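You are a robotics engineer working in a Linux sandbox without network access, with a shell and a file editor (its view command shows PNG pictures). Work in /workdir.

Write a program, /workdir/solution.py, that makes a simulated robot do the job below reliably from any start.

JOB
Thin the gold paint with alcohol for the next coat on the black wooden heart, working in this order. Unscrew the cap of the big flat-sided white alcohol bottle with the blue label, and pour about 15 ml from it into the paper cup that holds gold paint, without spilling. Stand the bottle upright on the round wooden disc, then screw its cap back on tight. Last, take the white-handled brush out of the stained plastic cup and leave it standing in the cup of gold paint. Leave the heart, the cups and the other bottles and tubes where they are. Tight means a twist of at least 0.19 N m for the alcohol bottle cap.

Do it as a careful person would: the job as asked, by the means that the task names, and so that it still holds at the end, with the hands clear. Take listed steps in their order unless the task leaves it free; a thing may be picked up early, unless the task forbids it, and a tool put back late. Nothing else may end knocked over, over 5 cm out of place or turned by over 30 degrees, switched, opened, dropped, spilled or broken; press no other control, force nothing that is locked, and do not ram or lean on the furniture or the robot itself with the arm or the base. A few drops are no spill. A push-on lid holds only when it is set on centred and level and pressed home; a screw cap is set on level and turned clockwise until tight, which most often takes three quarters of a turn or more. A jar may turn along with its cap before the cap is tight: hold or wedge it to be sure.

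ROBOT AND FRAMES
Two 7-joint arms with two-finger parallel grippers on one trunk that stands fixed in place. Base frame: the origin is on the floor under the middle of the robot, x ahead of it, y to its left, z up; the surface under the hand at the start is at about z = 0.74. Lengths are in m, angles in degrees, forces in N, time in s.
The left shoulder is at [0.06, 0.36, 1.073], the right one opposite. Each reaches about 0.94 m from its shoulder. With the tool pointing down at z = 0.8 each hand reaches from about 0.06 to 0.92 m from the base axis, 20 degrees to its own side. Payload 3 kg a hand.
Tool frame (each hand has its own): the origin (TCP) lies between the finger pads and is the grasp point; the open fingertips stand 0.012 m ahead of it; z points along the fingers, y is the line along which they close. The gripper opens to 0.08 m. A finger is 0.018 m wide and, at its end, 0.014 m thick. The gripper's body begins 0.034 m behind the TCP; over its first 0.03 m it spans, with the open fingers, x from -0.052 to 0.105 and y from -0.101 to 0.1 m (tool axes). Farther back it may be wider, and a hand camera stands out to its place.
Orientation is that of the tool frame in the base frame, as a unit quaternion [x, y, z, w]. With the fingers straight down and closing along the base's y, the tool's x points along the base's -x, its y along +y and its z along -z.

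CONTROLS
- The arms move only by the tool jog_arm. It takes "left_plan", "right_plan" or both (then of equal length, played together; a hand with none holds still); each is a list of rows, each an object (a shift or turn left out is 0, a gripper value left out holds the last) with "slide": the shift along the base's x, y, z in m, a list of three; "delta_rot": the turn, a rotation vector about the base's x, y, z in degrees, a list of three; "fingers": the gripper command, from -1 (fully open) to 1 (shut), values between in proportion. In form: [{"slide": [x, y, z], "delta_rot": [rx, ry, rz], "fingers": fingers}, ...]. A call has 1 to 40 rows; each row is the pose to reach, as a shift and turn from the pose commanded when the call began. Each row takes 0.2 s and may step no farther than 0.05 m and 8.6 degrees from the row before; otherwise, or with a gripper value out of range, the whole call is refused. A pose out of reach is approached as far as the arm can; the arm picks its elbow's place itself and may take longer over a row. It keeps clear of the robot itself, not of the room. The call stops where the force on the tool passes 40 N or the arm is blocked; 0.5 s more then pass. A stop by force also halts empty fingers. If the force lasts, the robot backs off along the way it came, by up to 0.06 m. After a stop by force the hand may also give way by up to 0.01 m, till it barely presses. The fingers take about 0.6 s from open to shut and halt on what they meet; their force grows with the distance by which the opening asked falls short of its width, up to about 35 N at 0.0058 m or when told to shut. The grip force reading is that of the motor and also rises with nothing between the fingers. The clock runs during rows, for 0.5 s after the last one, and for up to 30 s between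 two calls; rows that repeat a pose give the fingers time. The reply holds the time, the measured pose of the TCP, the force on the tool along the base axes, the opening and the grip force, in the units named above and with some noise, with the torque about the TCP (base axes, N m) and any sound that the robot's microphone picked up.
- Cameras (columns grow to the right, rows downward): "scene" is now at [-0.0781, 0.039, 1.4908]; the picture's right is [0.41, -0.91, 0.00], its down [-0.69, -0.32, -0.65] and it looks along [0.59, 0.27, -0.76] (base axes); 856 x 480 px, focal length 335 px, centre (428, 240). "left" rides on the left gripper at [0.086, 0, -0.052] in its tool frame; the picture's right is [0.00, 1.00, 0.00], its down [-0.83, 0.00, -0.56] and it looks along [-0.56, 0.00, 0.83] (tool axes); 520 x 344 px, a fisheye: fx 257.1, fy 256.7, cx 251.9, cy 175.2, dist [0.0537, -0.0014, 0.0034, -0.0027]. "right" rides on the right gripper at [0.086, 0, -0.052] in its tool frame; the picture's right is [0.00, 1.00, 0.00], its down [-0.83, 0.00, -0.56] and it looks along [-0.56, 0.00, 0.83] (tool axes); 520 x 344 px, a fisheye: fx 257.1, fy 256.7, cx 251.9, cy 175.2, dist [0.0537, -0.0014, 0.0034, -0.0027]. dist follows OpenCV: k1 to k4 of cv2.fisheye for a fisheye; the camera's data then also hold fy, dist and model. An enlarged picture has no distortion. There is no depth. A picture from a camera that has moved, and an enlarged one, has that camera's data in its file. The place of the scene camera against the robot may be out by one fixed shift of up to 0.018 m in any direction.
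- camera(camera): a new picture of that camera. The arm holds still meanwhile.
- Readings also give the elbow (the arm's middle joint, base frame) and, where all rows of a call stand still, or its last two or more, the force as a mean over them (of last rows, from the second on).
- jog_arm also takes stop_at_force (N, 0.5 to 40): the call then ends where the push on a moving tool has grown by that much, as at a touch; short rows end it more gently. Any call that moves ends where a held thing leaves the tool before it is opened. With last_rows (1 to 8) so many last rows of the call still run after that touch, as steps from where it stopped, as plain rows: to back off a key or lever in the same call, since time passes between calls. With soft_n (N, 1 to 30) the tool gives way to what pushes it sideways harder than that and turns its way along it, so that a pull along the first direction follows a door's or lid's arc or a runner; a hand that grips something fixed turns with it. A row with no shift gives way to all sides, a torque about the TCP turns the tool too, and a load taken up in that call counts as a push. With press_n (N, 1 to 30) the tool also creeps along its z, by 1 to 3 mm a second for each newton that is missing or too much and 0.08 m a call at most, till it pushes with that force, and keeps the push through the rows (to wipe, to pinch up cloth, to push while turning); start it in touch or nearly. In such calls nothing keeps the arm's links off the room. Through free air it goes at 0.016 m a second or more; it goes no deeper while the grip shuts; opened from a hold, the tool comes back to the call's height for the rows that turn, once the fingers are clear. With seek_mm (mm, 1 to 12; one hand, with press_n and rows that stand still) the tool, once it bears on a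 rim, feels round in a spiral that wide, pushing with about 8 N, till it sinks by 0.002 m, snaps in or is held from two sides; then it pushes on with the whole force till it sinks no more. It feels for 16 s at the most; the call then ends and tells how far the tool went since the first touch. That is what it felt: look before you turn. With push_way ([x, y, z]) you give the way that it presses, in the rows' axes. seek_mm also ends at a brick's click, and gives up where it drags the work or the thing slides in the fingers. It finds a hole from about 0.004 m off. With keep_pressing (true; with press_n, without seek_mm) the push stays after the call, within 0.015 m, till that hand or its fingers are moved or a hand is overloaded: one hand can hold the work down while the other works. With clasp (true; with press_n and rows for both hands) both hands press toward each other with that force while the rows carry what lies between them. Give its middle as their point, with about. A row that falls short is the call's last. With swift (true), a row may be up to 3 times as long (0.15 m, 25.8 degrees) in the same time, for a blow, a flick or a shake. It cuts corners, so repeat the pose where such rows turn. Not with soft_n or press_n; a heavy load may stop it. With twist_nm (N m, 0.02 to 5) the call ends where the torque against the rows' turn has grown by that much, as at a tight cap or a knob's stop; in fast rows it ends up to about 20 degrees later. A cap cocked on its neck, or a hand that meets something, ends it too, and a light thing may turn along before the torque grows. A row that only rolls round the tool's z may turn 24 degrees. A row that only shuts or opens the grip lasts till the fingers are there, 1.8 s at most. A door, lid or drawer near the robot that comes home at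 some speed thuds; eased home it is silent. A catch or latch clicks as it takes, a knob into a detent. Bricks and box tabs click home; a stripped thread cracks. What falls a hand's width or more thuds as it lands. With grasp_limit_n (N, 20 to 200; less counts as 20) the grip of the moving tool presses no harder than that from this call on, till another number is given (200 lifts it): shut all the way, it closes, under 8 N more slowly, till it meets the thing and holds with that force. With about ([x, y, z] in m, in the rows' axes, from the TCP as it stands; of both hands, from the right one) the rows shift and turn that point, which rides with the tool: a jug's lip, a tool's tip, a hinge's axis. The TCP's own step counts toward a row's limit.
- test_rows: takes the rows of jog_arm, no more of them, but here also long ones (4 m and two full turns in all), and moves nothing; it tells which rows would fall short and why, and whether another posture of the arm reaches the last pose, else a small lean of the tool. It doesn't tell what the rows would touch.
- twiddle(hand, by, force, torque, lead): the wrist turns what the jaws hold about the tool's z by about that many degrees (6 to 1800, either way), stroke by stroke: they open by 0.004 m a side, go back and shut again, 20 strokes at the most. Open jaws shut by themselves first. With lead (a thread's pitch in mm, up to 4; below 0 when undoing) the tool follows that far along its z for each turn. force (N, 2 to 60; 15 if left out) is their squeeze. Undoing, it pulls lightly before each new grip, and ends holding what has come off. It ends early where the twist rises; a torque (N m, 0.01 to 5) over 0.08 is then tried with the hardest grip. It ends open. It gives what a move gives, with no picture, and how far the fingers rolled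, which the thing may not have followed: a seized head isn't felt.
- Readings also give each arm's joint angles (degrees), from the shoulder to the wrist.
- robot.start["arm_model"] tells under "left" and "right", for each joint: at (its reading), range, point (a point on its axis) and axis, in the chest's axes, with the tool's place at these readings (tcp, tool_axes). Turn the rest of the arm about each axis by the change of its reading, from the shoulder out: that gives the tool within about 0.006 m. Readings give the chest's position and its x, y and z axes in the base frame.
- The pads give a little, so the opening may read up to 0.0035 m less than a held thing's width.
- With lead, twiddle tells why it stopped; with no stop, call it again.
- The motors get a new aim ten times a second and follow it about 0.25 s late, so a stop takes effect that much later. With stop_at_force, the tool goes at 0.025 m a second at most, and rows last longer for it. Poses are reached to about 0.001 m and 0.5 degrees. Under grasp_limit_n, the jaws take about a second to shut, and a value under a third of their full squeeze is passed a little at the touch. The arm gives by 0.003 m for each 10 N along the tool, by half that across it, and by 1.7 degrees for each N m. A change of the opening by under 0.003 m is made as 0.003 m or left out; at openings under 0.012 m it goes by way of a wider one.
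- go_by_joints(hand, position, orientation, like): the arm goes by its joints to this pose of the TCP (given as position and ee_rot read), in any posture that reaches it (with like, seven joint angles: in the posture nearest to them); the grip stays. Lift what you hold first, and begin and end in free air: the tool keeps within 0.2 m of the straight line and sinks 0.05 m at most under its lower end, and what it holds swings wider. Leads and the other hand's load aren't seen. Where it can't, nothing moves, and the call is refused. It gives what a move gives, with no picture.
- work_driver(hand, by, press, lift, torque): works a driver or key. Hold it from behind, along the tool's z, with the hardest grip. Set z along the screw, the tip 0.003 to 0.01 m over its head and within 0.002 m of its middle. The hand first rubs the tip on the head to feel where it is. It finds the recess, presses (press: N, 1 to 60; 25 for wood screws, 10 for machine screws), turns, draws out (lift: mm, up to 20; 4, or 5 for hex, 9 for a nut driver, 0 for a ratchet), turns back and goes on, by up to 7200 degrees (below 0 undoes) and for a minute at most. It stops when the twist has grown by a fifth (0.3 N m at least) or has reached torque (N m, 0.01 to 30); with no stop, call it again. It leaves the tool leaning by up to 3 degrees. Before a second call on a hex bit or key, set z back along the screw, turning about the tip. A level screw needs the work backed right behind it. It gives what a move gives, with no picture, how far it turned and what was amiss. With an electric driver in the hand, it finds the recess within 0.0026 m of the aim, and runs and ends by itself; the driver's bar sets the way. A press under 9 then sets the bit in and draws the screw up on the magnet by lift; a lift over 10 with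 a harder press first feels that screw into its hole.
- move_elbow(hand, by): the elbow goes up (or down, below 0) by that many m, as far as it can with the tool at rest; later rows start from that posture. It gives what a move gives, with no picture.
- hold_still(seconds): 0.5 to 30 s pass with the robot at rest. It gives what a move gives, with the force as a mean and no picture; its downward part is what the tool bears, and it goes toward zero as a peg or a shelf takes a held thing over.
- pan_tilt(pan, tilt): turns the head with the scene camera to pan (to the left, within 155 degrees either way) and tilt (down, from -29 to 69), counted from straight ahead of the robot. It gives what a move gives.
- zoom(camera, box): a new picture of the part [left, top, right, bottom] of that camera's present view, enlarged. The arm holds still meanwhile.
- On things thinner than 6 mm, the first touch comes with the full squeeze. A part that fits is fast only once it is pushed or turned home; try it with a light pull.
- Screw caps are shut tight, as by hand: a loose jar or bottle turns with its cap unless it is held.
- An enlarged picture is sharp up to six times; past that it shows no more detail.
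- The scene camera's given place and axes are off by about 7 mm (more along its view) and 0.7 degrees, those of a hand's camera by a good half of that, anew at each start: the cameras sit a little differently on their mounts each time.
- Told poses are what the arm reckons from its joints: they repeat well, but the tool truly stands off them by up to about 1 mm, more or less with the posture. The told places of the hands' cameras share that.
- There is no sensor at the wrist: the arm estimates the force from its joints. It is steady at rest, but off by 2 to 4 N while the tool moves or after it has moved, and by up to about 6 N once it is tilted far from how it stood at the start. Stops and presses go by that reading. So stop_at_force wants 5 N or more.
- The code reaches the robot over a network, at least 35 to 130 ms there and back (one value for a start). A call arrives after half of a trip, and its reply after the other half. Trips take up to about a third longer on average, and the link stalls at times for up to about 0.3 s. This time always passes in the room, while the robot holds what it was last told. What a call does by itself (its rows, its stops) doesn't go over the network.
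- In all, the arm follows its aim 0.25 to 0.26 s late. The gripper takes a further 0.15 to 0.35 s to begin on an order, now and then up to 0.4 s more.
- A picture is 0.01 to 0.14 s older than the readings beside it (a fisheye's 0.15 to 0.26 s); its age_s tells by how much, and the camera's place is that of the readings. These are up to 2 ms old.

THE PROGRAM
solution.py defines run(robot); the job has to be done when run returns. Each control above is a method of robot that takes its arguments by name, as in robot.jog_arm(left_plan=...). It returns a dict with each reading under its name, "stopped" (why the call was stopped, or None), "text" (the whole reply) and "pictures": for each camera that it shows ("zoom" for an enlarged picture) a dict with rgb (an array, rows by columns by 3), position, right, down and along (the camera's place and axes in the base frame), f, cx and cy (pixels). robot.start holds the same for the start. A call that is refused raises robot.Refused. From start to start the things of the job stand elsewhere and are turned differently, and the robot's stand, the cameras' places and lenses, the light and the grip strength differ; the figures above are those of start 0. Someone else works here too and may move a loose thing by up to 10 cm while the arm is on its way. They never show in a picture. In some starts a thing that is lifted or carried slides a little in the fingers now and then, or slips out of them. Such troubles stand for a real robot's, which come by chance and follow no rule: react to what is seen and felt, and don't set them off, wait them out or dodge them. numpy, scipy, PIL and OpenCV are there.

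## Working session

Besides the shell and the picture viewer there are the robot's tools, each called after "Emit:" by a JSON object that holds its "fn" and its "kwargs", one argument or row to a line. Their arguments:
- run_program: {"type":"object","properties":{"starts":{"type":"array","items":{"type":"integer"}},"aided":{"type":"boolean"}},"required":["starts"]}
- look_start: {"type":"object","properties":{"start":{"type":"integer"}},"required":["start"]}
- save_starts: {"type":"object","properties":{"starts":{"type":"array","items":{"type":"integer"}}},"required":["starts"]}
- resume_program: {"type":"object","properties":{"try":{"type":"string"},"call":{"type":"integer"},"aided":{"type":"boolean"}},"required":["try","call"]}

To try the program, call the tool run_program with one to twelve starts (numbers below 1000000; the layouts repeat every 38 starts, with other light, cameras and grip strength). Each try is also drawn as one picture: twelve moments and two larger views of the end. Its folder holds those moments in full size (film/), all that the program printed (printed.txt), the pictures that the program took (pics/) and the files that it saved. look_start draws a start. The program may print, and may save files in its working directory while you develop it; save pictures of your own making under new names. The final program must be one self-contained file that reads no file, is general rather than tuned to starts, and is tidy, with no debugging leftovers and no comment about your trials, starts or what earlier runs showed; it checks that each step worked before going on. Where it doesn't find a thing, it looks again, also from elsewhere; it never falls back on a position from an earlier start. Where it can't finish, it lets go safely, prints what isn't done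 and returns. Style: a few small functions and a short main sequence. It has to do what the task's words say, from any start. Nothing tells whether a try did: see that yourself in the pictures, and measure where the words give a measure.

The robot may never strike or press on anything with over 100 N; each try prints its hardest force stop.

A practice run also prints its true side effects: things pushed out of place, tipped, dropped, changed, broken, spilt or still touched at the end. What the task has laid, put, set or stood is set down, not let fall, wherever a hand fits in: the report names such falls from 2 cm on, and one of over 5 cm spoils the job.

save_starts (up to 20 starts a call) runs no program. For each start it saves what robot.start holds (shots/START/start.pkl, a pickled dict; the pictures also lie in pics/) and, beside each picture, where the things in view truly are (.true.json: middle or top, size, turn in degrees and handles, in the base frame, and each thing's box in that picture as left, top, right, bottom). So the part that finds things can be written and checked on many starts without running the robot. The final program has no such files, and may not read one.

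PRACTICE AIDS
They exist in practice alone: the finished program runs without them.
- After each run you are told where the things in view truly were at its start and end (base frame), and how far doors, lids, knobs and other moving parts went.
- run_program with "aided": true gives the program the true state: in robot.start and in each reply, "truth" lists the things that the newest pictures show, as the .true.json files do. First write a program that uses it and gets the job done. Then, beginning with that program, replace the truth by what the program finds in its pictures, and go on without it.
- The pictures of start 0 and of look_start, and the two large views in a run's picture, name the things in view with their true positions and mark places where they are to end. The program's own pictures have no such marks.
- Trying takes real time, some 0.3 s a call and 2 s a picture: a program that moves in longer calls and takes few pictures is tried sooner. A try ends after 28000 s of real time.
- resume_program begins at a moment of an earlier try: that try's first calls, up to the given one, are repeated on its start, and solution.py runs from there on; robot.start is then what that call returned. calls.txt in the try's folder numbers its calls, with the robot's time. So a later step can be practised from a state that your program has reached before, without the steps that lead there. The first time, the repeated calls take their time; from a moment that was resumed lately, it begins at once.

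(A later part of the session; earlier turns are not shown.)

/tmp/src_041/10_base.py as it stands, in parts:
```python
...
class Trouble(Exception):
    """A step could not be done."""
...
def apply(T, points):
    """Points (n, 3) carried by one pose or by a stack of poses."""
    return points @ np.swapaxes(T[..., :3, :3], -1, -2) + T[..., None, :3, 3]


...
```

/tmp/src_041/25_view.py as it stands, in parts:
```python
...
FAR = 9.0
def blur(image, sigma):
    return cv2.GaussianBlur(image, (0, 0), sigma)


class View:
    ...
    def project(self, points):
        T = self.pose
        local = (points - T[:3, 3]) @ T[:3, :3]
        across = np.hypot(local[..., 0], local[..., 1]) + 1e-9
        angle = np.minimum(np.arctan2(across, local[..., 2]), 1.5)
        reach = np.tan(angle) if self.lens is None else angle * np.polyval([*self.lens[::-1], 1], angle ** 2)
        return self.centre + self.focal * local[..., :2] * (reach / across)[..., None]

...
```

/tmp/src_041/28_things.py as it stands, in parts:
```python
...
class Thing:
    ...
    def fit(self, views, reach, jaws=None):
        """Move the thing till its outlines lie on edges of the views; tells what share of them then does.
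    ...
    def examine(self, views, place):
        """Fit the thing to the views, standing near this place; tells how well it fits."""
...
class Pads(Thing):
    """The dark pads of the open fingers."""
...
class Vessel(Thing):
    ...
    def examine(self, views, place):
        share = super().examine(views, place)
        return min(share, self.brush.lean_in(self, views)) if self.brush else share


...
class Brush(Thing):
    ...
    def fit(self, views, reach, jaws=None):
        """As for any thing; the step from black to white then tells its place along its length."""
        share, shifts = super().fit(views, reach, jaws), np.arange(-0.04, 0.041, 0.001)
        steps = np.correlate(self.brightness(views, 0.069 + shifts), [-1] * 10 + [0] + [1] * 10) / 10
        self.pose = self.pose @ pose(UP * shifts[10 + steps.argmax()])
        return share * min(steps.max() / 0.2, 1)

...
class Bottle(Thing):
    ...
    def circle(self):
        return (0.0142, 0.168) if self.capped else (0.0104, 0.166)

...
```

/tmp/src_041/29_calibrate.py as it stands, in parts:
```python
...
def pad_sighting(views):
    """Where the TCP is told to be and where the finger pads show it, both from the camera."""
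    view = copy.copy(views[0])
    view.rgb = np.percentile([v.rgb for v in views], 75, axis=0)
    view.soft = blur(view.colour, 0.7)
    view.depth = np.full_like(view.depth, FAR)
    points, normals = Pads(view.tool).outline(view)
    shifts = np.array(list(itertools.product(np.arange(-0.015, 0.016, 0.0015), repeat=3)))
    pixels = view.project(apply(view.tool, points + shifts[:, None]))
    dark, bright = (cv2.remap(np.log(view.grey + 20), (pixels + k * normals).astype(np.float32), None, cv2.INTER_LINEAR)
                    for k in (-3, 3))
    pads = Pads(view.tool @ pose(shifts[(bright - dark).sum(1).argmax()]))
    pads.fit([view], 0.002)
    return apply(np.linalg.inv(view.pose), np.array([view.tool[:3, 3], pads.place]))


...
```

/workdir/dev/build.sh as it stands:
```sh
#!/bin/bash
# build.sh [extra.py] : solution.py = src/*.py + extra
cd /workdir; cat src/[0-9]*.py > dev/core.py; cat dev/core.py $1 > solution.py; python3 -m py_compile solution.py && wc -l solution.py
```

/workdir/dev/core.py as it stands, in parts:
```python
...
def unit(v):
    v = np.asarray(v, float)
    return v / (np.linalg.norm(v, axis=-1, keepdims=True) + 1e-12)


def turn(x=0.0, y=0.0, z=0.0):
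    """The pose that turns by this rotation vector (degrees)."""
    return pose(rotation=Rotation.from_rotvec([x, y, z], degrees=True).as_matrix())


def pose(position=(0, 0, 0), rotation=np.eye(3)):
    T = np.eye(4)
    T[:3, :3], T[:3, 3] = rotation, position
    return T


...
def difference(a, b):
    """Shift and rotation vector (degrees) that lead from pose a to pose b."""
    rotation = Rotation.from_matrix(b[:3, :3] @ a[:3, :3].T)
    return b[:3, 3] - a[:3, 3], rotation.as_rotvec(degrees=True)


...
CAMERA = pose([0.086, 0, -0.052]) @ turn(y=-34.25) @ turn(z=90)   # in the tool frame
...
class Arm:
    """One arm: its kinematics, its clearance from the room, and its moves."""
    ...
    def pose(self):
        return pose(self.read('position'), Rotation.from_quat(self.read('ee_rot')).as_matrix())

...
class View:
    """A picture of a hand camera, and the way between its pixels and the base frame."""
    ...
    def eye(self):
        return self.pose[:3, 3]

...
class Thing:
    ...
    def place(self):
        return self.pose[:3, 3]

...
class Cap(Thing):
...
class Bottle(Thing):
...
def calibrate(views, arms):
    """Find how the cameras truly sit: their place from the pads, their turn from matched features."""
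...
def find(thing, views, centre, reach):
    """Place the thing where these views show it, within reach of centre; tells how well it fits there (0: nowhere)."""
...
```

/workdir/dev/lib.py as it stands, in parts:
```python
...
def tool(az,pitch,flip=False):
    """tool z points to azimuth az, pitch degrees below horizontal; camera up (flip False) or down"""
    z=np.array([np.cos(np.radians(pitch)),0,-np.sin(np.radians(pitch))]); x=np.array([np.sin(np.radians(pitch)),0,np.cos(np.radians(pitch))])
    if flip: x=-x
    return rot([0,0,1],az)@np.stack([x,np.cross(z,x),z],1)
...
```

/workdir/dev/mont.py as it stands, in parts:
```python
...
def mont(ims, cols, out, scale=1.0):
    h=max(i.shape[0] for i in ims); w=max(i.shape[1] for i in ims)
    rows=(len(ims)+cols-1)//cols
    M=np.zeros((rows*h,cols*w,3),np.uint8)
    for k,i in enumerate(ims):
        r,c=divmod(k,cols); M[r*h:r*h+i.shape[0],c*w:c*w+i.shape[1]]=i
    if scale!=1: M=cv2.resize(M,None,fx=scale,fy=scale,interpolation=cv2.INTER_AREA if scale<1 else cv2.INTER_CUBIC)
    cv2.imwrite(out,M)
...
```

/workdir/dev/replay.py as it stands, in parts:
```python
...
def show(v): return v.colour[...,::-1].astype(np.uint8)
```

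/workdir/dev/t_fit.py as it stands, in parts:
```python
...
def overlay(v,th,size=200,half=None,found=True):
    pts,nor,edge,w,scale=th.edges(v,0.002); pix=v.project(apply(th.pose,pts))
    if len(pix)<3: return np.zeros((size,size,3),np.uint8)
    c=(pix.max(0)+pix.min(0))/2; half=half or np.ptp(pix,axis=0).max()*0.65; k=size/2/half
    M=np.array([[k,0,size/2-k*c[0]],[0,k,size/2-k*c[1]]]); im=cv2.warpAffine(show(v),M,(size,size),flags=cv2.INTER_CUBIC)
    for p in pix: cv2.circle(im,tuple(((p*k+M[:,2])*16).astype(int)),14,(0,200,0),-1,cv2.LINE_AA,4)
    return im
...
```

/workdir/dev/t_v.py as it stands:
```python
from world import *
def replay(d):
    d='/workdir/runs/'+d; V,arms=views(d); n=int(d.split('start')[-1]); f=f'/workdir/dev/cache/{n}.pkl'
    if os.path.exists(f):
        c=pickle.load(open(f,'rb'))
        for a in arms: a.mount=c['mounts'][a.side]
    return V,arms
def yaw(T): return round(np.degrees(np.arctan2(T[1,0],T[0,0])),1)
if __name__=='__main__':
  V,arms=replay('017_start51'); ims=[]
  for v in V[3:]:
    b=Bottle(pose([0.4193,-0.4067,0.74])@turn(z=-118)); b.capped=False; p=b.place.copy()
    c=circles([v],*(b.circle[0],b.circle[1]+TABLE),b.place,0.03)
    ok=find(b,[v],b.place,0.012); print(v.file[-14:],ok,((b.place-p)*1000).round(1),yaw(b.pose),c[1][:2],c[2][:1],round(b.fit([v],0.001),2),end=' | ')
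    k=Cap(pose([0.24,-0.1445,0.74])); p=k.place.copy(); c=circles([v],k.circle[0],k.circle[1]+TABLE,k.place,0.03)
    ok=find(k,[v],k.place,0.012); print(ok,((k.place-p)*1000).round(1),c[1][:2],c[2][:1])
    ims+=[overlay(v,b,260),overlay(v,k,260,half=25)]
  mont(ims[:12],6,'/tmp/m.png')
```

```bash
cd /workdir/dev; cat > bare.py <<'E'
# rebuild views of an unlogged run from the pictures' json files
from t_v import *
import core
class Dummy:
    def __init__(s,side): s.side=side; s.mount=np.eye(4); s.pose=np.eye(4); s.opening=0.08; s.other=s
    def bulk(s,**k): return np.zeros((0,4))
    def read(s,n): return s.opening
    outline=core.Arm.outline
num=lambda f:int(os.path.basename(f).split('_')[0])
def load(d):
    arms={s:Dummy(s) for s in('left','right')}; files=[f for f in sorted(glob.glob(f'/workdir/runs/{d}/pics/*.png'),key=num) if num(f)>0]
    sides={}; side=None
    for f in files:
        k=f[:-4].split('_')[-1]
        if k!='zoom': side=k
        sides[num(f)]=(f,side)
    def view(n,opening=0.08,side=None):
        f,s=sides[n]; a=arms[side or s]; p=pic(f); a.opening=opening
        a.pose=pose(p['position'],Rotation.from_matrix(np.column_stack([p[k] for k in('right','down','along')])).as_matrix())@np.linalg.inv(CAMERA)
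        v=View(p,a); v.file=f; return v
    m=f'/tmp/mount_{d}.pkl'
    if not os.path.exists(m):
        N=sorted(sides); S=[view(N[1+3*i]) for i in range(9)]+[view(N[29+3*i]) for i in range(9)]
        calibrate(S,list(arms.values())); pickle.dump({s:a.mount for s,a in arms.items()},open(m,'wb'))
    for s,M in pickle.load(open(m,'rb')).items(): arms[s].mount=M
    return view,arms,sides
E
cat > t_108.py <<'E'
from bare import *
view,arms,sides=load('042_start108')
for a in arms.values(): print(a.side,(a.mount[:3,3]*1000).round(1),difference(np.eye(4),a.mount)[1].round(2))
ims=[]
for n in(534,538,561,568,573,702,708,713):
    if n not in sides: continue
    vs=[view(n,0.029),view(n+1,0.029)]
    b=Bottle(pose([0.229,0.106,0.746])@turn(z=0)); b.capped=False; b.floor=0.746
    s=find(b,vs,b.place,0.012); print(n,vs[0].arm.side,round(s,2),b.place.round(4),yaw(b.pose),'eye',vs[0].eye.round(3),'slope',np.degrees(np.arcsin(unit(vs[0].eye-b.top)[2])).round(), 'pitch',np.degrees(np.arcsin(-vs[0].tool[2,2])).round())
    ims.append(overlay(vs[1],b,400))
for n in(549,686):
    vs=[view(n,0.05),view(n+1,0.05)]; c=Cap(pose([*vs[0].tool[:2,3],0.74])); s=find(c,vs,c.place,0.03); print(n,s,c.place,vs[0].tool[:3,3]); ims.append(overlay(vs[1],c,400))
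mont(ims,5,'/tmp/m.png')
E
time /tmp/py t_108.py
```

```text
left [-0.2 -2.  -3.4] [-0.22  0.48 -0.07]
right [11.5 -4.7 13.8] [ 0.27 -0.43  0.05]
534 left 0.55 [0.2274 0.1051 0.746 ] 1.3 eye [0.229 0.077 1.213] slope 85.0 pitch 65.0
538 left 0.63 [0.2275 0.105  0.746 ] 1.6 eye [0.341 0.039 1.187] slope 64.0 pitch 42.0
561 right 0.45 [0.222  0.1071 0.746 ] -0.3 eye [0.15  0.072 1.021] slope 54.0 pitch 90.0
568 right 0.47 [0.2219 0.107  0.746 ] -0.3 eye [0.15  0.071 1.021] slope 54.0 pitch 90.0
573 right 0.38 [0.2219 0.1093 0.746 ] 1.1 eye [0.15  0.072 1.021] slope 53.0 pitch 90.0
702 right 0.41 [0.2317 0.1083 0.746 ] 1.1 eye [0.253 0.137 1.043] slope 75.0 pitch 70.0
708 right 0.42 [0.2317 0.1083 0.746 ] 0.3 eye [0.253 0.137 1.043] slope 75.0 pitch 70.0
713 right 0.43 [0.2316 0.1095 0.746 ] 1.3 eye [0.253 0.137 1.043] slope 75.0 pitch 70.0
549 0.76617956 [ 0.3361 -0.0473  0.74  ] [ 0.3368 -0.0432  0.8124]
686 0.5986945 [0.3483 0.2998 0.74  ] [0.3495 0.2934 0.8138]
real	0m7.096s
user	0m8.065s
sys	0m0.607s
```

View /tmp/m.png

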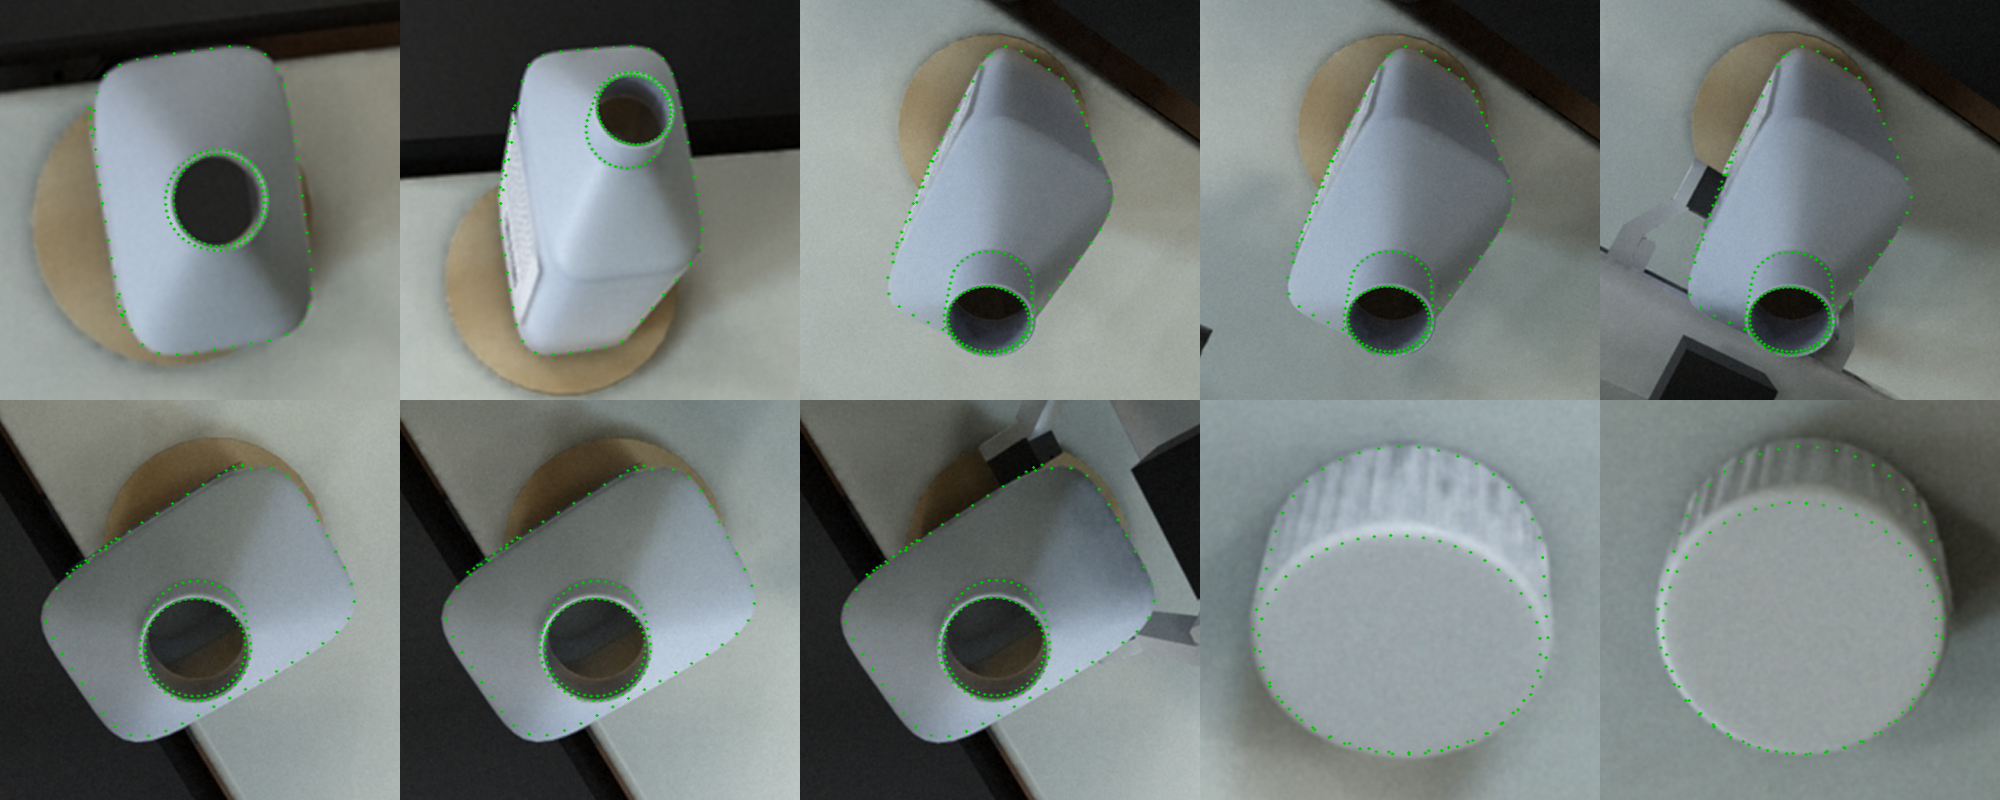

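```bash
cd /workdir/dev; cat > t_108b.py <<'E'
from bare import *
ims=[]
for d in sys.argv[1:]:
  view,arms,sides=load(d); N=sorted(sides); S=[view(N[1+3*i]) for i in range(9)]+[view(N[29+3*i]) for i in range(9)]
  for a in arms.values():
    M=a.mount; a.mount=np.eye(4); vs=[v for v in S if v.arm is a]
    told,seen=pad_sighting(vs)
    v=copy.copy(vs[0]); v.rgb=np.percentile([u.rgb for u in vs],75,axis=0); v.soft=blur(v.colour,0.7); v.depth=np.full_like(v.depth,FAR)
    p=Pads(pose(apply(v.pose,seen[None])[0],v.tool[:3,:3])); 
    print(d,a.side,((told-seen)*1000).round(1),'tool shift',((p.place-v.tool[:3,3])@v.tool[:3,:3]*1000).round(1),'share',round(p.fit([v],0.001),2))
    im=cv2.resize(show(v),None,fx=3,fy=3,interpolation=cv2.INTER_CUBIC); pts,_=p.outline(v)
    for q in v.project(apply(p.pose,pts)): cv2.circle(im,tuple(((q*3+1)*16).astype(int)),20,(0,255,0),-1,cv2.LINE_AA,4)
    ims.append(im[600:,200:1400]); a.mount=M
mont(ims,1,'/tmp/m.png')
E
time /tmp/py t_108b.py 042_start108 042_start111
```

```text
042_start108 left [ 0.6 -1.6 -3.6] tool shift [-3.4 -0.6  2. ] share 0.97
042_start108 right [10.9 -5.1 14. ] tool shift [  3.6 -10.9 -14.4] share 0.5
042_start111 left [ 1.6 -1.1  0.7] tool shift [-0.5 -1.6 -1.1] share 0.96
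042_start111 right [-5.2  1.9  8.7] tool shift [ 6.4  5.2 -6.2] share 0.93
real	0m5.856s
user	0m6.498s
sys	0m0.833s
```

View /tmp/m.png

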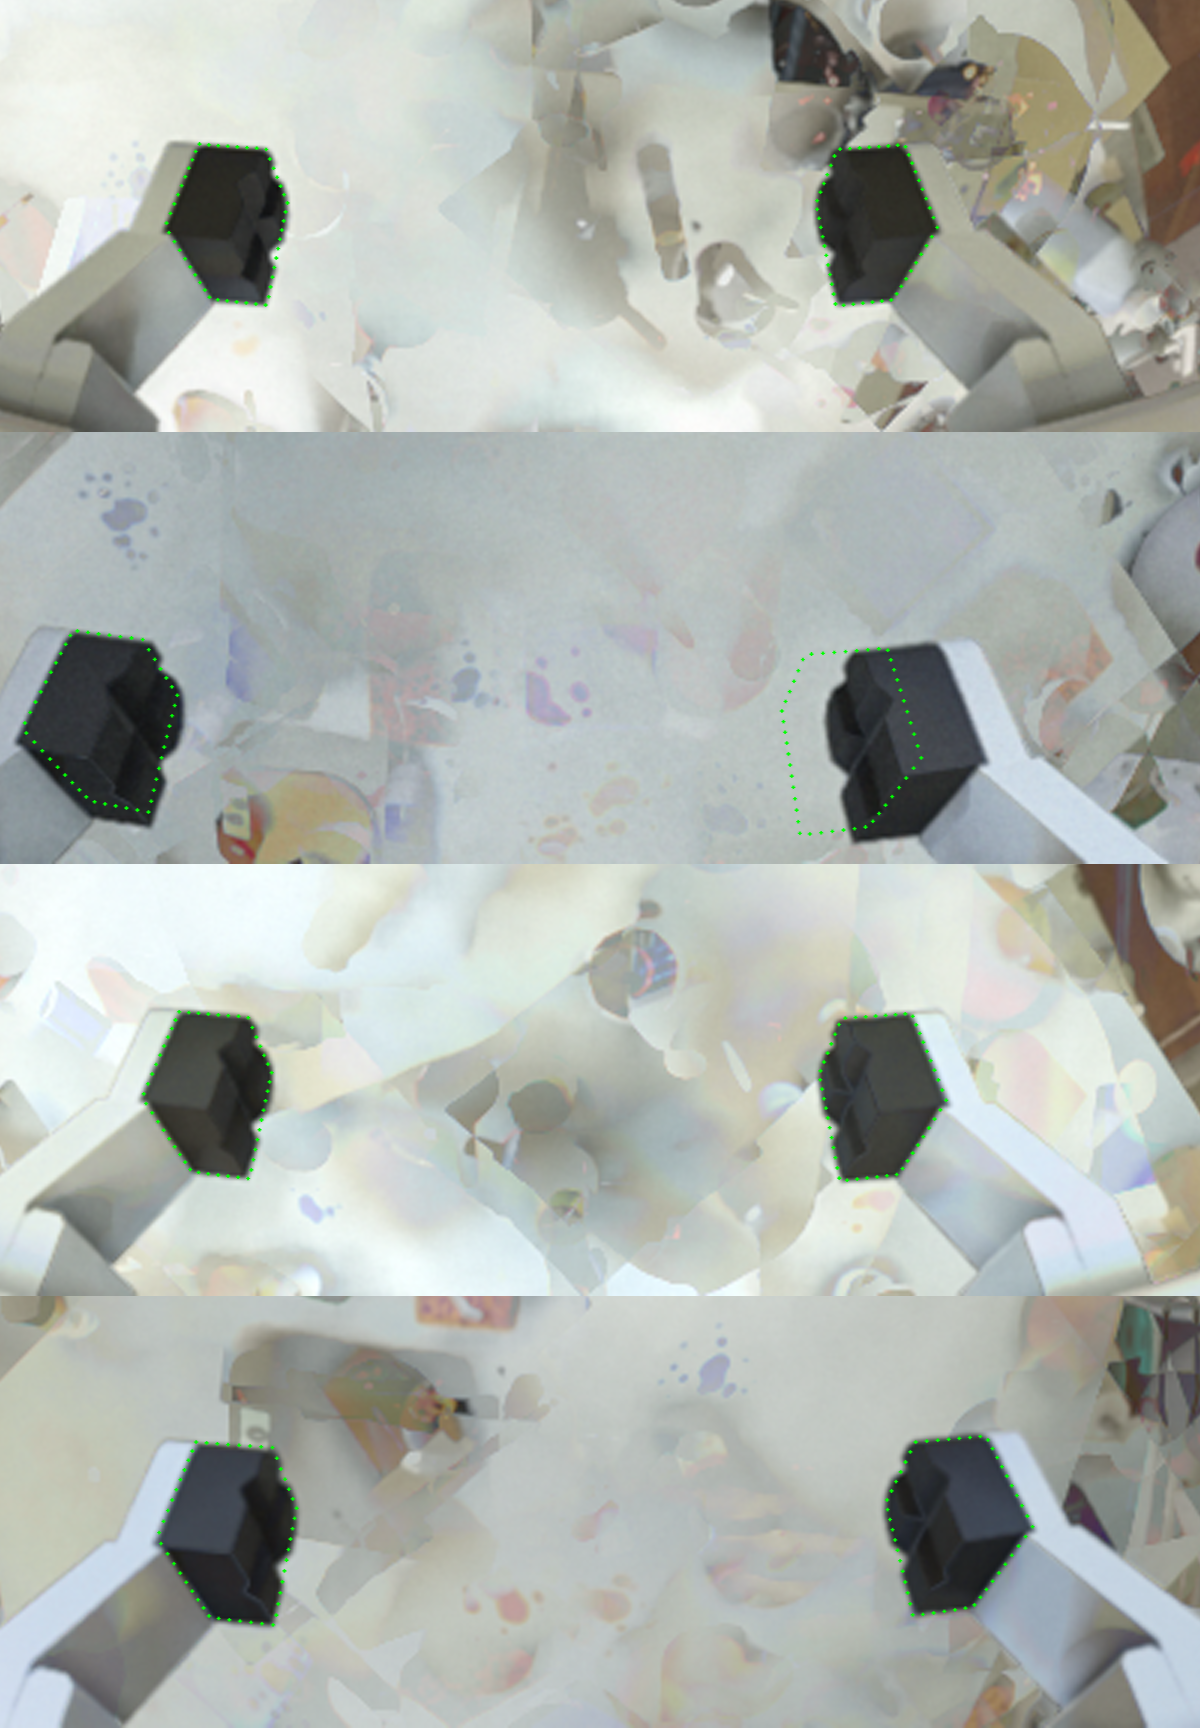

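```bash
cd /workdir; python3 - <<'E'
import sys; sys.path.insert(0,'/tmp'); from sub import *
sub('29_calibrate.py',"""    shifts = np.array(list(itertools.product(np.arange(-0.015, 0.016, 0.0015), repeat=3)))
""","""    across, along = (np.arange(-span, span + 0.001, 0.0015) for span in (0.018, 0.036))
    shifts = np.array(list(itertools.product(across, across, along))) @ CAMERA[:3, :3].T
""")
sub('29_calibrate.py',"""    pads.fit([view], 0.002)
""","""    if pads.fit([view], 0.002) < 0.65:
        raise Trouble(f'the {view.arm.side} camera does not show the finger pads well')
""")
E
dev/build.sh; cd dev; rm /tmp/mount_*; /tmp/py t_108b.py 042_start108 042_start109 042_start110 042_start111 041_start87 041_start104 041_start105 041_start106;  /tmp/py t_108.py; cd ..; ls runs/042_start111/pics | grep png | tail -130 | sed 's/.png//' | tr '\n' ' '
```

```text
2060 solution.py
042_start108 left [ 0.6 -1.6 -3.6] tool shift [-3.4 -0.6  2. ] share 0.97
042_start108 right [ 6.9 -2.8 20. ] tool shift [  8.9  -6.9 -18.1] share 0.88
042_start109 left [ 3.8 -5.8 -5. ] tool shift [-7.6 -3.8  0.9] share 0.81
042_start109 right [-3.1 -1.   5.8] tool shift [ 2.4  3.1 -5.4] share 0.83
042_start110 left [ 0.9 -1.5  0.2] tool shift [-1.2 -0.9 -1. ] share 0.98
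042_start110 right [-1.6 -1.6  7.3] tool shift [ 2.7  1.6 -6.9] share 0.95
042_start111 left [ 1.6 -1.1  0.5] tool shift [-0.7 -1.6 -1.1] share 0.96
042_start111 right [-5.2  1.9  8.8] tool shift [ 6.5  5.2 -6.2] share 0.94
041_start87 left [-2.5  2.3  2.6] tool shift [ 3.4  2.5 -0.9] share 0.89
041_start87 right [-0.1  0.6  4.8] tool shift [ 3.2  0.1 -3.6] share 0.78
041_start104 left [ 3.8 -3.9  2. ] tool shift [-2.1 -3.8 -3.9] share 0.97
041_start104 right [ 1.8 -3.3 -3.6] tool shift [-4.7 -1.8  1.2] share 0.88
041_start105 left [ 3.8 -1.8 -0.6] tool shift [-1.9 -3.8 -0.5] share 0.82
041_start105 right [-0.6  0.5  5. ] tool shift [ 3.2  0.6 -3.9] share 0.95
041_start106 left [-1.1 -5.7  6.6] tool shift [-1.   1.1 -8.6] share 0.91
041_start106 right [ 0.6 -0.6 -4.4] tool shift [-3.  -0.6  3.3] share 0.97
left [-0.1 -1.9 -3.5] [-0.15  0.42 -0.04]
right [ 6.7 -1.9 19.4] [ 0.69  0.17 -0.01]
534 left 0.54 [0.2271 0.105  0.746 ] 1.3 eye [0.23  0.077 1.213] slope 85.0 pitch 65.0
538 left 0.61 [0.2271 0.1048 0.746 ] 1.7 eye [0.341 0.039 1.187] slope 64.0 pitch 42.0
561 right 0.56 [0.2257 0.1057 0.746 ] 2.2 eye [0.157 0.07  1.018] slope 54.0 pitch 90.0
568 right 0.61 [0.2256 0.1056 0.746 ] 2.2 eye [0.157 0.07  1.018] slope 54.0 pitch 90.0
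573 right 0.59 [0.2256 0.1078 0.746 ] 3.2 eye [0.157 0.07  1.018] slope 54.0 pitch 90.0
702 right 0.58 [0.2278 0.108  0.746 ] 1.9 eye [0.247 0.136 1.038] slope 75.0 pitch 70.0
708 right 0.56 [0.2279 0.108  0.746 ] 2.0 eye [0.247 0.136 1.038] slope 75.0 pitch 70.0
713 right 0.59 [0.2276 0.1092 0.746 ] 2.4 eye [0.247 0.136 1.038] slope 75.0 pitch 70.0
549 0.65692276 [ 0.338  -0.0442  0.74  ] [ 0.3368 -0.0432  0.8124]
686 0.7987301 [0.3473 0.2967 0.74  ] [0.3495 0.2934 0.8138]
407_left 408_zoom 410_right 422_left 423_zoom 425_left 426_zoom 428_right 430_left 431_zoom 433_zoom 435_right 438_zoom 439_zoom 441_right 445_zoom 446_zoom 448_right 451_zoom 452_zoom 454_right 457_zoom 458_zoom 460_right 464_zoom 465_zoom 467_right 470_zoom 471_zoom 473_right 476_zoom 477_zoom 479_right 483_zoom 484_zoom 486_right 489_zoom 490_zoom 492_right 495_zoom 496_zoom 498_right 501_zoom 513_left 514_zoom 516_left 517_zoom 519_right 531_left 532_zoom 540_right 541_zoom 551_right 552_zoom 554_right 555_zoom 557_right 567_right 568_zoom 576_right 577_zoom 586_right 587_zoom 595_right 596_zoom 604_right 605_zoom 614_right 615_zoom 623_right 624_zoom 632_right 633_zoom 725_right 745_right 746_zoom 757_right 758_zoom 761_left 762_zoom 766_left 767_zoom 774_left 775_zoom 802_right 803_zoom 813_right 814_zoom 816_right 817_zoom 819_right 828_right 829_zoom 838_right 839_zoom 847_right 848_zoom 856_right 857_zoom 865_right 866_zoom 874_right 875_zoom 884_right 885_zoom 893_right 894_zoom 902_right 903_zoom 911_right 912_zoom 921_right 922_zoom 930_right 931_zoom 939_right 940_zoom 948_right 949_zoom 953_right 954_zoom 959_right 960_zoom 965_right 966_zoom 973_right 974_zoom 985_left 986_zoom 999_right 
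```

View /workdir/runs/042_start111/film.png

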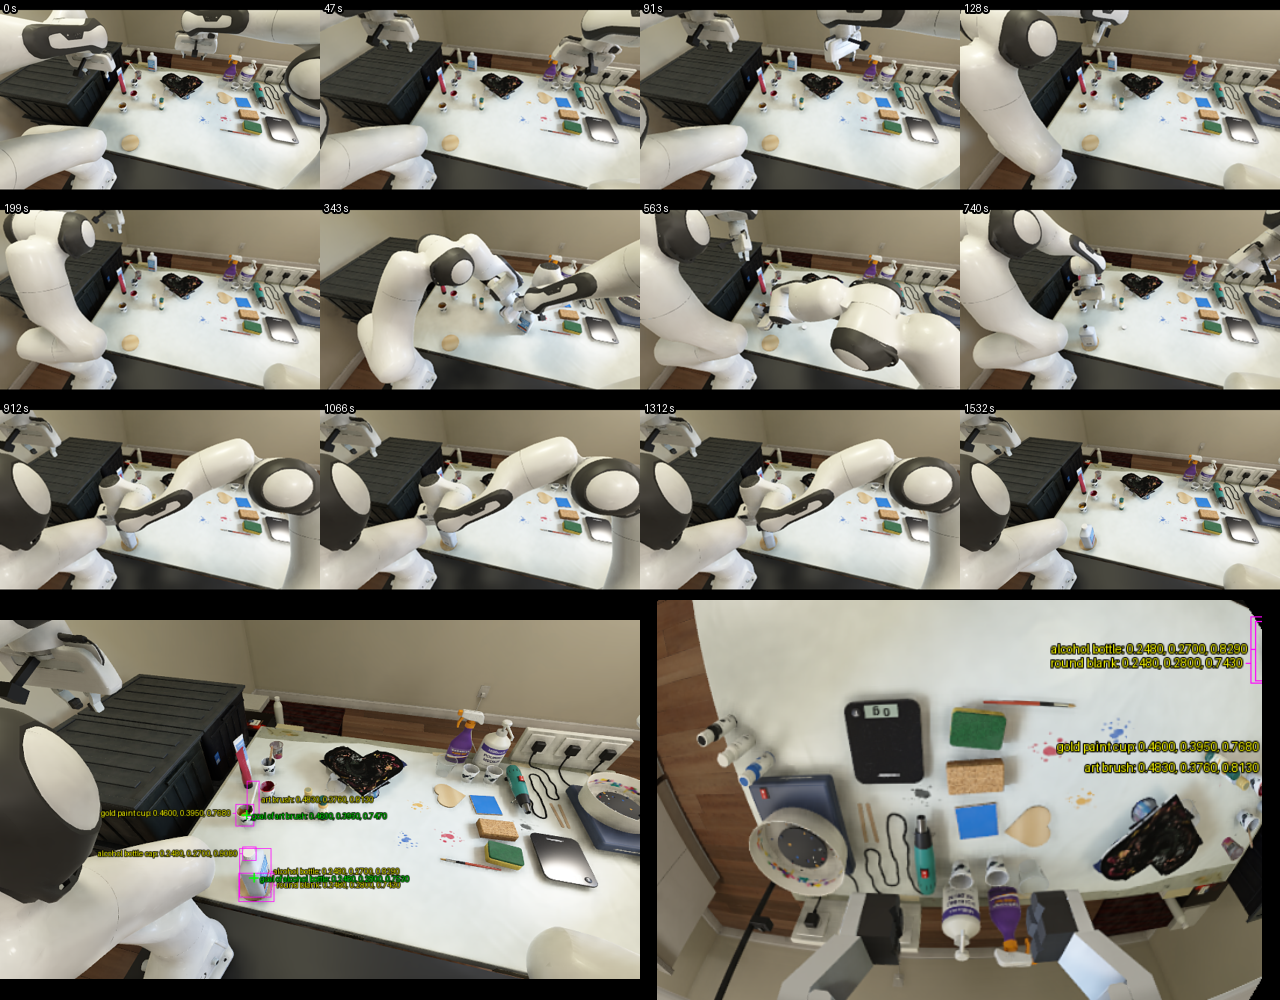

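```bash
cd /workdir/dev; cat > t_111.py <<'E'
from bare import *
view,arms,sides=load('042_start111')
ims=[]
b=Bottle(pose([0.247,0.266,0.746])@turn(z=0)); b.capped=False; b.floor=0.746
for n in(551,567,576,586,595,604,614,623,632,757,813,828,838,847,856,865,874,884,893,902,911,921,930,939,948):
    b.capped=n not in(551,757,813)
    vs=[view(n,0.042 if b.capped else 0.029),view(n+1,0.042 if b.capped else 0.029)]
    s=b.examine(vs,b.place); print(n,round(s,2),b.place.round(4),yaw(b.pose),'tool',vs[0].tool[:3,3].round(4),'yaw',round(np.degrees(np.arctan2(vs[0].tool[1,1],vs[0].tool[0,1])),1), 'pitch',np.degrees(np.arcsin(-vs[0].tool[2,2])).round())
    ims.append(overlay(vs[1],b,300))
mont(ims[:18],6,'/tmp/m.png')
E
time /tmp/py t_111.py;  awk '{printf "%s:%s:%s ", $1,$2,substr($4,1,4)}' ../runs/042_start111/calls.txt | tr ' ' '\n' | sed -n 520,740p | tr '\n' ' '
```

```text
551 0.51 [0.2493 0.2651 0.746 ] -75.9 tool [0.2504 0.2658 0.9819] yaw -73.5 pitch 90.0
567 0.19 [0.2481 0.2667 0.746 ] -142.7 tool [0.249  0.265  0.9149] yaw -113.5 pitch 90.0
576 0.36 [0.249  0.2643 0.746 ] -132.5 tool [0.2486 0.262  0.9111] yaw -113.6 pitch 89.0
586 0.41 [0.248  0.2654 0.746 ] -116.2 tool [0.2489 0.2648 0.911 ] yaw -113.5 pitch 90.0
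595 0.44 [0.2468 0.2652 0.746 ] -118.5 tool [0.2477 0.2645 0.913 ] yaw -113.3 pitch 90.0
604 0.44 [0.2463 0.2641 0.746 ] -102.7 tool [0.2488 0.2627 0.9113] yaw -113.9 pitch 90.0
614 0.54 [0.2462 0.2659 0.746 ] -119.7 tool [0.2479 0.2652 0.9123] yaw -113.4 pitch 90.0
623 0.16 [0.2458 0.2658 0.746 ] -61.3 tool [0.2474 0.262  0.9106] yaw -113.6 pitch 90.0
632 0.5 [0.2462 0.2654 0.746 ] -110.8 tool [0.2492 0.2633 0.9109] yaw -113.8 pitch 90.0
757 0.34 [0.2496 0.2664 0.746 ] -107.8 tool [0.249  0.2656 0.9817] yaw -73.8 pitch 90.0
813 0.55 [0.2505 0.2663 0.746 ] -104.3 tool [0.2502 0.2654 0.9821] yaw -75.5 pitch 90.0
828 0.24 [0.249  0.2669 0.746 ] -142.5 tool [0.2499 0.2655 0.9162] yaw -114.1 pitch 90.0
838 0.24 [0.2473 0.2674 0.746 ] -146.0 tool [0.2493 0.2641 0.9114] yaw -113.9 pitch 90.0
847 0.37 [0.2469 0.2671 0.746 ] -134.5 tool [0.2494 0.2644 0.9119] yaw -114.3 pitch 90.0
856 0.46 [0.2475 0.2678 0.746 ] -152.8 tool [0.2505 0.2663 0.9137] yaw -114.3 pitch 90.0
865 0.42 [0.2482 0.2646 0.746 ] -135.7 tool [0.2492 0.2627 0.9075] yaw -114.2 pitch 89.0
874 0.48 [0.2496 0.267  0.746 ] -150.5 tool [0.2508 0.2655 0.9134] yaw -114.3 pitch 90.0
884 0.5 [0.2501 0.2638 0.746 ] -144.0 tool [0.2489 0.2633 0.9087] yaw -114.1 pitch 89.0
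893 0.51 [0.2489 0.2648 0.746 ] -152.1 tool [0.2495 0.2643 0.9105] yaw -114.0 pitch 90.0
902 0.39 [0.2496 0.2648 0.746 ] -150.6 tool [0.2503 0.2637 0.9127] yaw -114.1 pitch 90.0
911 0.4 [0.2496 0.2658 0.746 ] -148.1 tool [0.2496 0.265  0.9115] yaw -114.3 pitch 90.0
921 0.39 [0.2494 0.2648 0.746 ] -147.3 tool [0.25   0.2634 0.912 ] yaw -113.9 pitch 90.0
930 0.22 [0.2484 0.2648 0.746 ] -157.5 tool [0.2501 0.2656 0.9146] yaw -114.2 pitch 90.0
939 0.25 [0.2501 0.2657 0.746 ] -162.1 tool [0.2494 0.2668 0.9094] yaw -103.3 pitch 90.0
948 0.23 [0.2506 0.2654 0.746 ] -160.6 tool [0.2502 0.2685 0.912 ] yaw -76.0 pitch 90.0
520:803.7:jog_ 521:805.8:jog_ 522:807.0:jog_ 523:808.0:hold 524:808.0:came 525:808.1:zoom 526:810.6:jog_ 527:812.2:jog_ 528:814.4:jog_ 529:819.7:jog_ 530:821.8:jog_ 531:823.0:jog_ 532:824.0:hold 533:824.1:came 534:824.1:zoom 535:826.4:jog_ 536:828.0:jog_ 537:830.2:jog_ 538:834.7:jog_ 539:836.9:jog_ 540:838.4:jog_ 541:839.5:hold 542:839.5:came 543:839.6:zoom 544:841.8:jog_ 545:843.3:jog_ 546:845.4:jog_ 547:849.6:jog_ 548:851.7:jog_ 549:853.3:jog_ 550:854.4:hold 551:854.4:came 552:854.5:zoom 553:856.9:jog_ 554:858.5:jog_ 555:860.7:jog_ 556:865.2:jog_ 557:867.4:jog_ 558:869.0:jog_ 559:870.0:hold 560:870.0:came 561:870.1:zoom 562:872.5:jog_ 563:874.2:jog_ 564:876.3:jog_ 565:880.1:jog_ 566:882.2:jog_ 567:883.2:jog_ 568:884.2:hold 569:884.2:came 570:884.3:zoom 571:886.5:jog_ 572:888.2:jog_ 573:890.3:jog_ 574:894.1:jog_ 575:896.2:jog_ 576:897.8:jog_ 577:898.9:hold 578:898.9:came 579:899.0:zoom 580:899.8:jog_ 581:903.0:jog_ 582:905.7:jog_ 583:907.4:jog_ 584:909.5:jog_ 585:911.6:jog_ 586:913.8:jog_ 587:914.9:jog_ 588:917.3:jog_ 589:918.9:jog_ 590:921.1:jog_ 591:923.2:jog_ 592:925.4:jog_ 593:927.0:jog_ 594:929.3:jog_ 595:931.0:jog_ 596:933.1:jog_ 597:935.2:jog_ 598:937.4:jog_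 599:938.5:jog_ 600:940.9:jog_ 601:942.5:jog_ 602:944.7:jog_ 603:946.8:jog_ 604:949.0:jog_ 605:950.1:jog_ 606:952.5:jog_ 607:953.9:jog_ 608:956.0:jog_ 609:958.2:jog_ 610:960.3:jog_ 611:961.5:jog_ 612:963.8:jog_ 613:965.5:jog_ 614:967.6:jog_ 615:969.8:jog_ 616:971.9:jog_ 617:973.0:jog_ 618:975.5:jog_ 619:977.2:jog_ 620:979.4:jog_ 621:981.5:jog_ 622:983.7:jog_ 623:985.2:jog_ 624:987.6:jog_ 625:989.2:jog_ 626:991.4:jog_ 627:993.5:jog_ 628:995.6:jog_ 629:997.2:jog_ 630:999.6:jog_ 631:1001.4:jog_ 632:1003.5:jog_ 633:1005.7:jog_ 634:1007.9:jog_ 635:1009.4:jog_ 636:1011.8:jog_ 637:1013.6:jog_ 638:1015.8:jog_ 639:1017.9:jog_ 640:1020.0:jog_ 641:1021.6:jog_ 642:1024.0:jog_ 643:1025.6:jog_ 644:1027.8:jog_ 645:1029.9:jog_ 646:1032.0:jog_ 647:1033.0:jog_ 648:1035.3:jog_ 649:1036.5:jog_ 650:1038.6:jog_ 651:1040.8:jog_ 652:1042.9:jog_ 653:1043.9:jog_ 654:1046.2:jog_ 655:1047.9:jog_ 656:1050.0:jog_ 657:1052.2:jog_ 658:1054.3:jog_ 659:1055.5:jog_ 660:1058.0:jog_ 661:1059.6:jog_ 662:1061.8:jog_ 663:1063.9:jog_ 664:1066.0:jog_ 665:1068.8:jog_ 666:1069.8:hold 667:1069.9:came 668:1071.2:jog_ 669:1072.0:jog_ 670:1073.5:hold 671:1075.0:jog_ 672:1076.6:hold 673:1087.0:go_b 674:1088.6:go_b 675:1089.7:jog_ 676:1094.8:jog_ 677:1095.9:jog_ 678:1097.0:jog_ 679:1098.8:jog_ 680:1101.8:go_b 681:1103.3:go_b 682:1109.7:jog_ 683:1112.5:go_b 684:1115.1:go_b 685:1115.9:go_b 686:1117.0:hold 687:1117.0:came 688:1117.1:zoom 689:1119.0:jog_ 690:1120.7:jog_ 691:1122.4:jog_ 692:1123.7:jog_ 693:1124.9:jog_ 694:1127.4:go_b 695:1128.8:go_b 696:1129.9:go_b 697:1131.0:hold 698:1131.0:came 699:1131.1:zoom 700:1133.5:go_b 701:1134.6:hold 702:1134.6:came 703:1134.7:zoom 704:1136.4:go_b 705:1137.8:go_b 706:1138.9:hold 707:1138.9:came 708:1139.0:zoom 709:1141.0:go_b 710:1142.5:go_b 711:1143.9:go_b 712:1144.8:go_b 713:1145.8:go_b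 714:1146.9:hold 715:1146.9:came 716:1147.0:zoom 717:1149.4:go_b 718:1150.7:go_b 719:1152.1:go_b 720:1153.6:go_b 721:1155.0:go_b 722:1155.8:go_b 723:1159.0:hold 724:1159.7:jog_ 725:1161.2:hold 726:1170.8:go_b 727:1172.1:go_b 728:1173.2:go_b 729:1174.4:jog_ 730:1179.5:jog_ 731:1180.6:jog_ 732:1181.8:jog_ 733:1183.5:jog_ 734:1186.3:go_b 735:1188.8:go_b 736:1189.6:go_b 737:1195.2:jog_ 738:1198.1:go_b 739:1200.0:go_b 740:1200.8:go_b 
real	0m3.576s
user	0m3.543s
sys	0m0.212s
```

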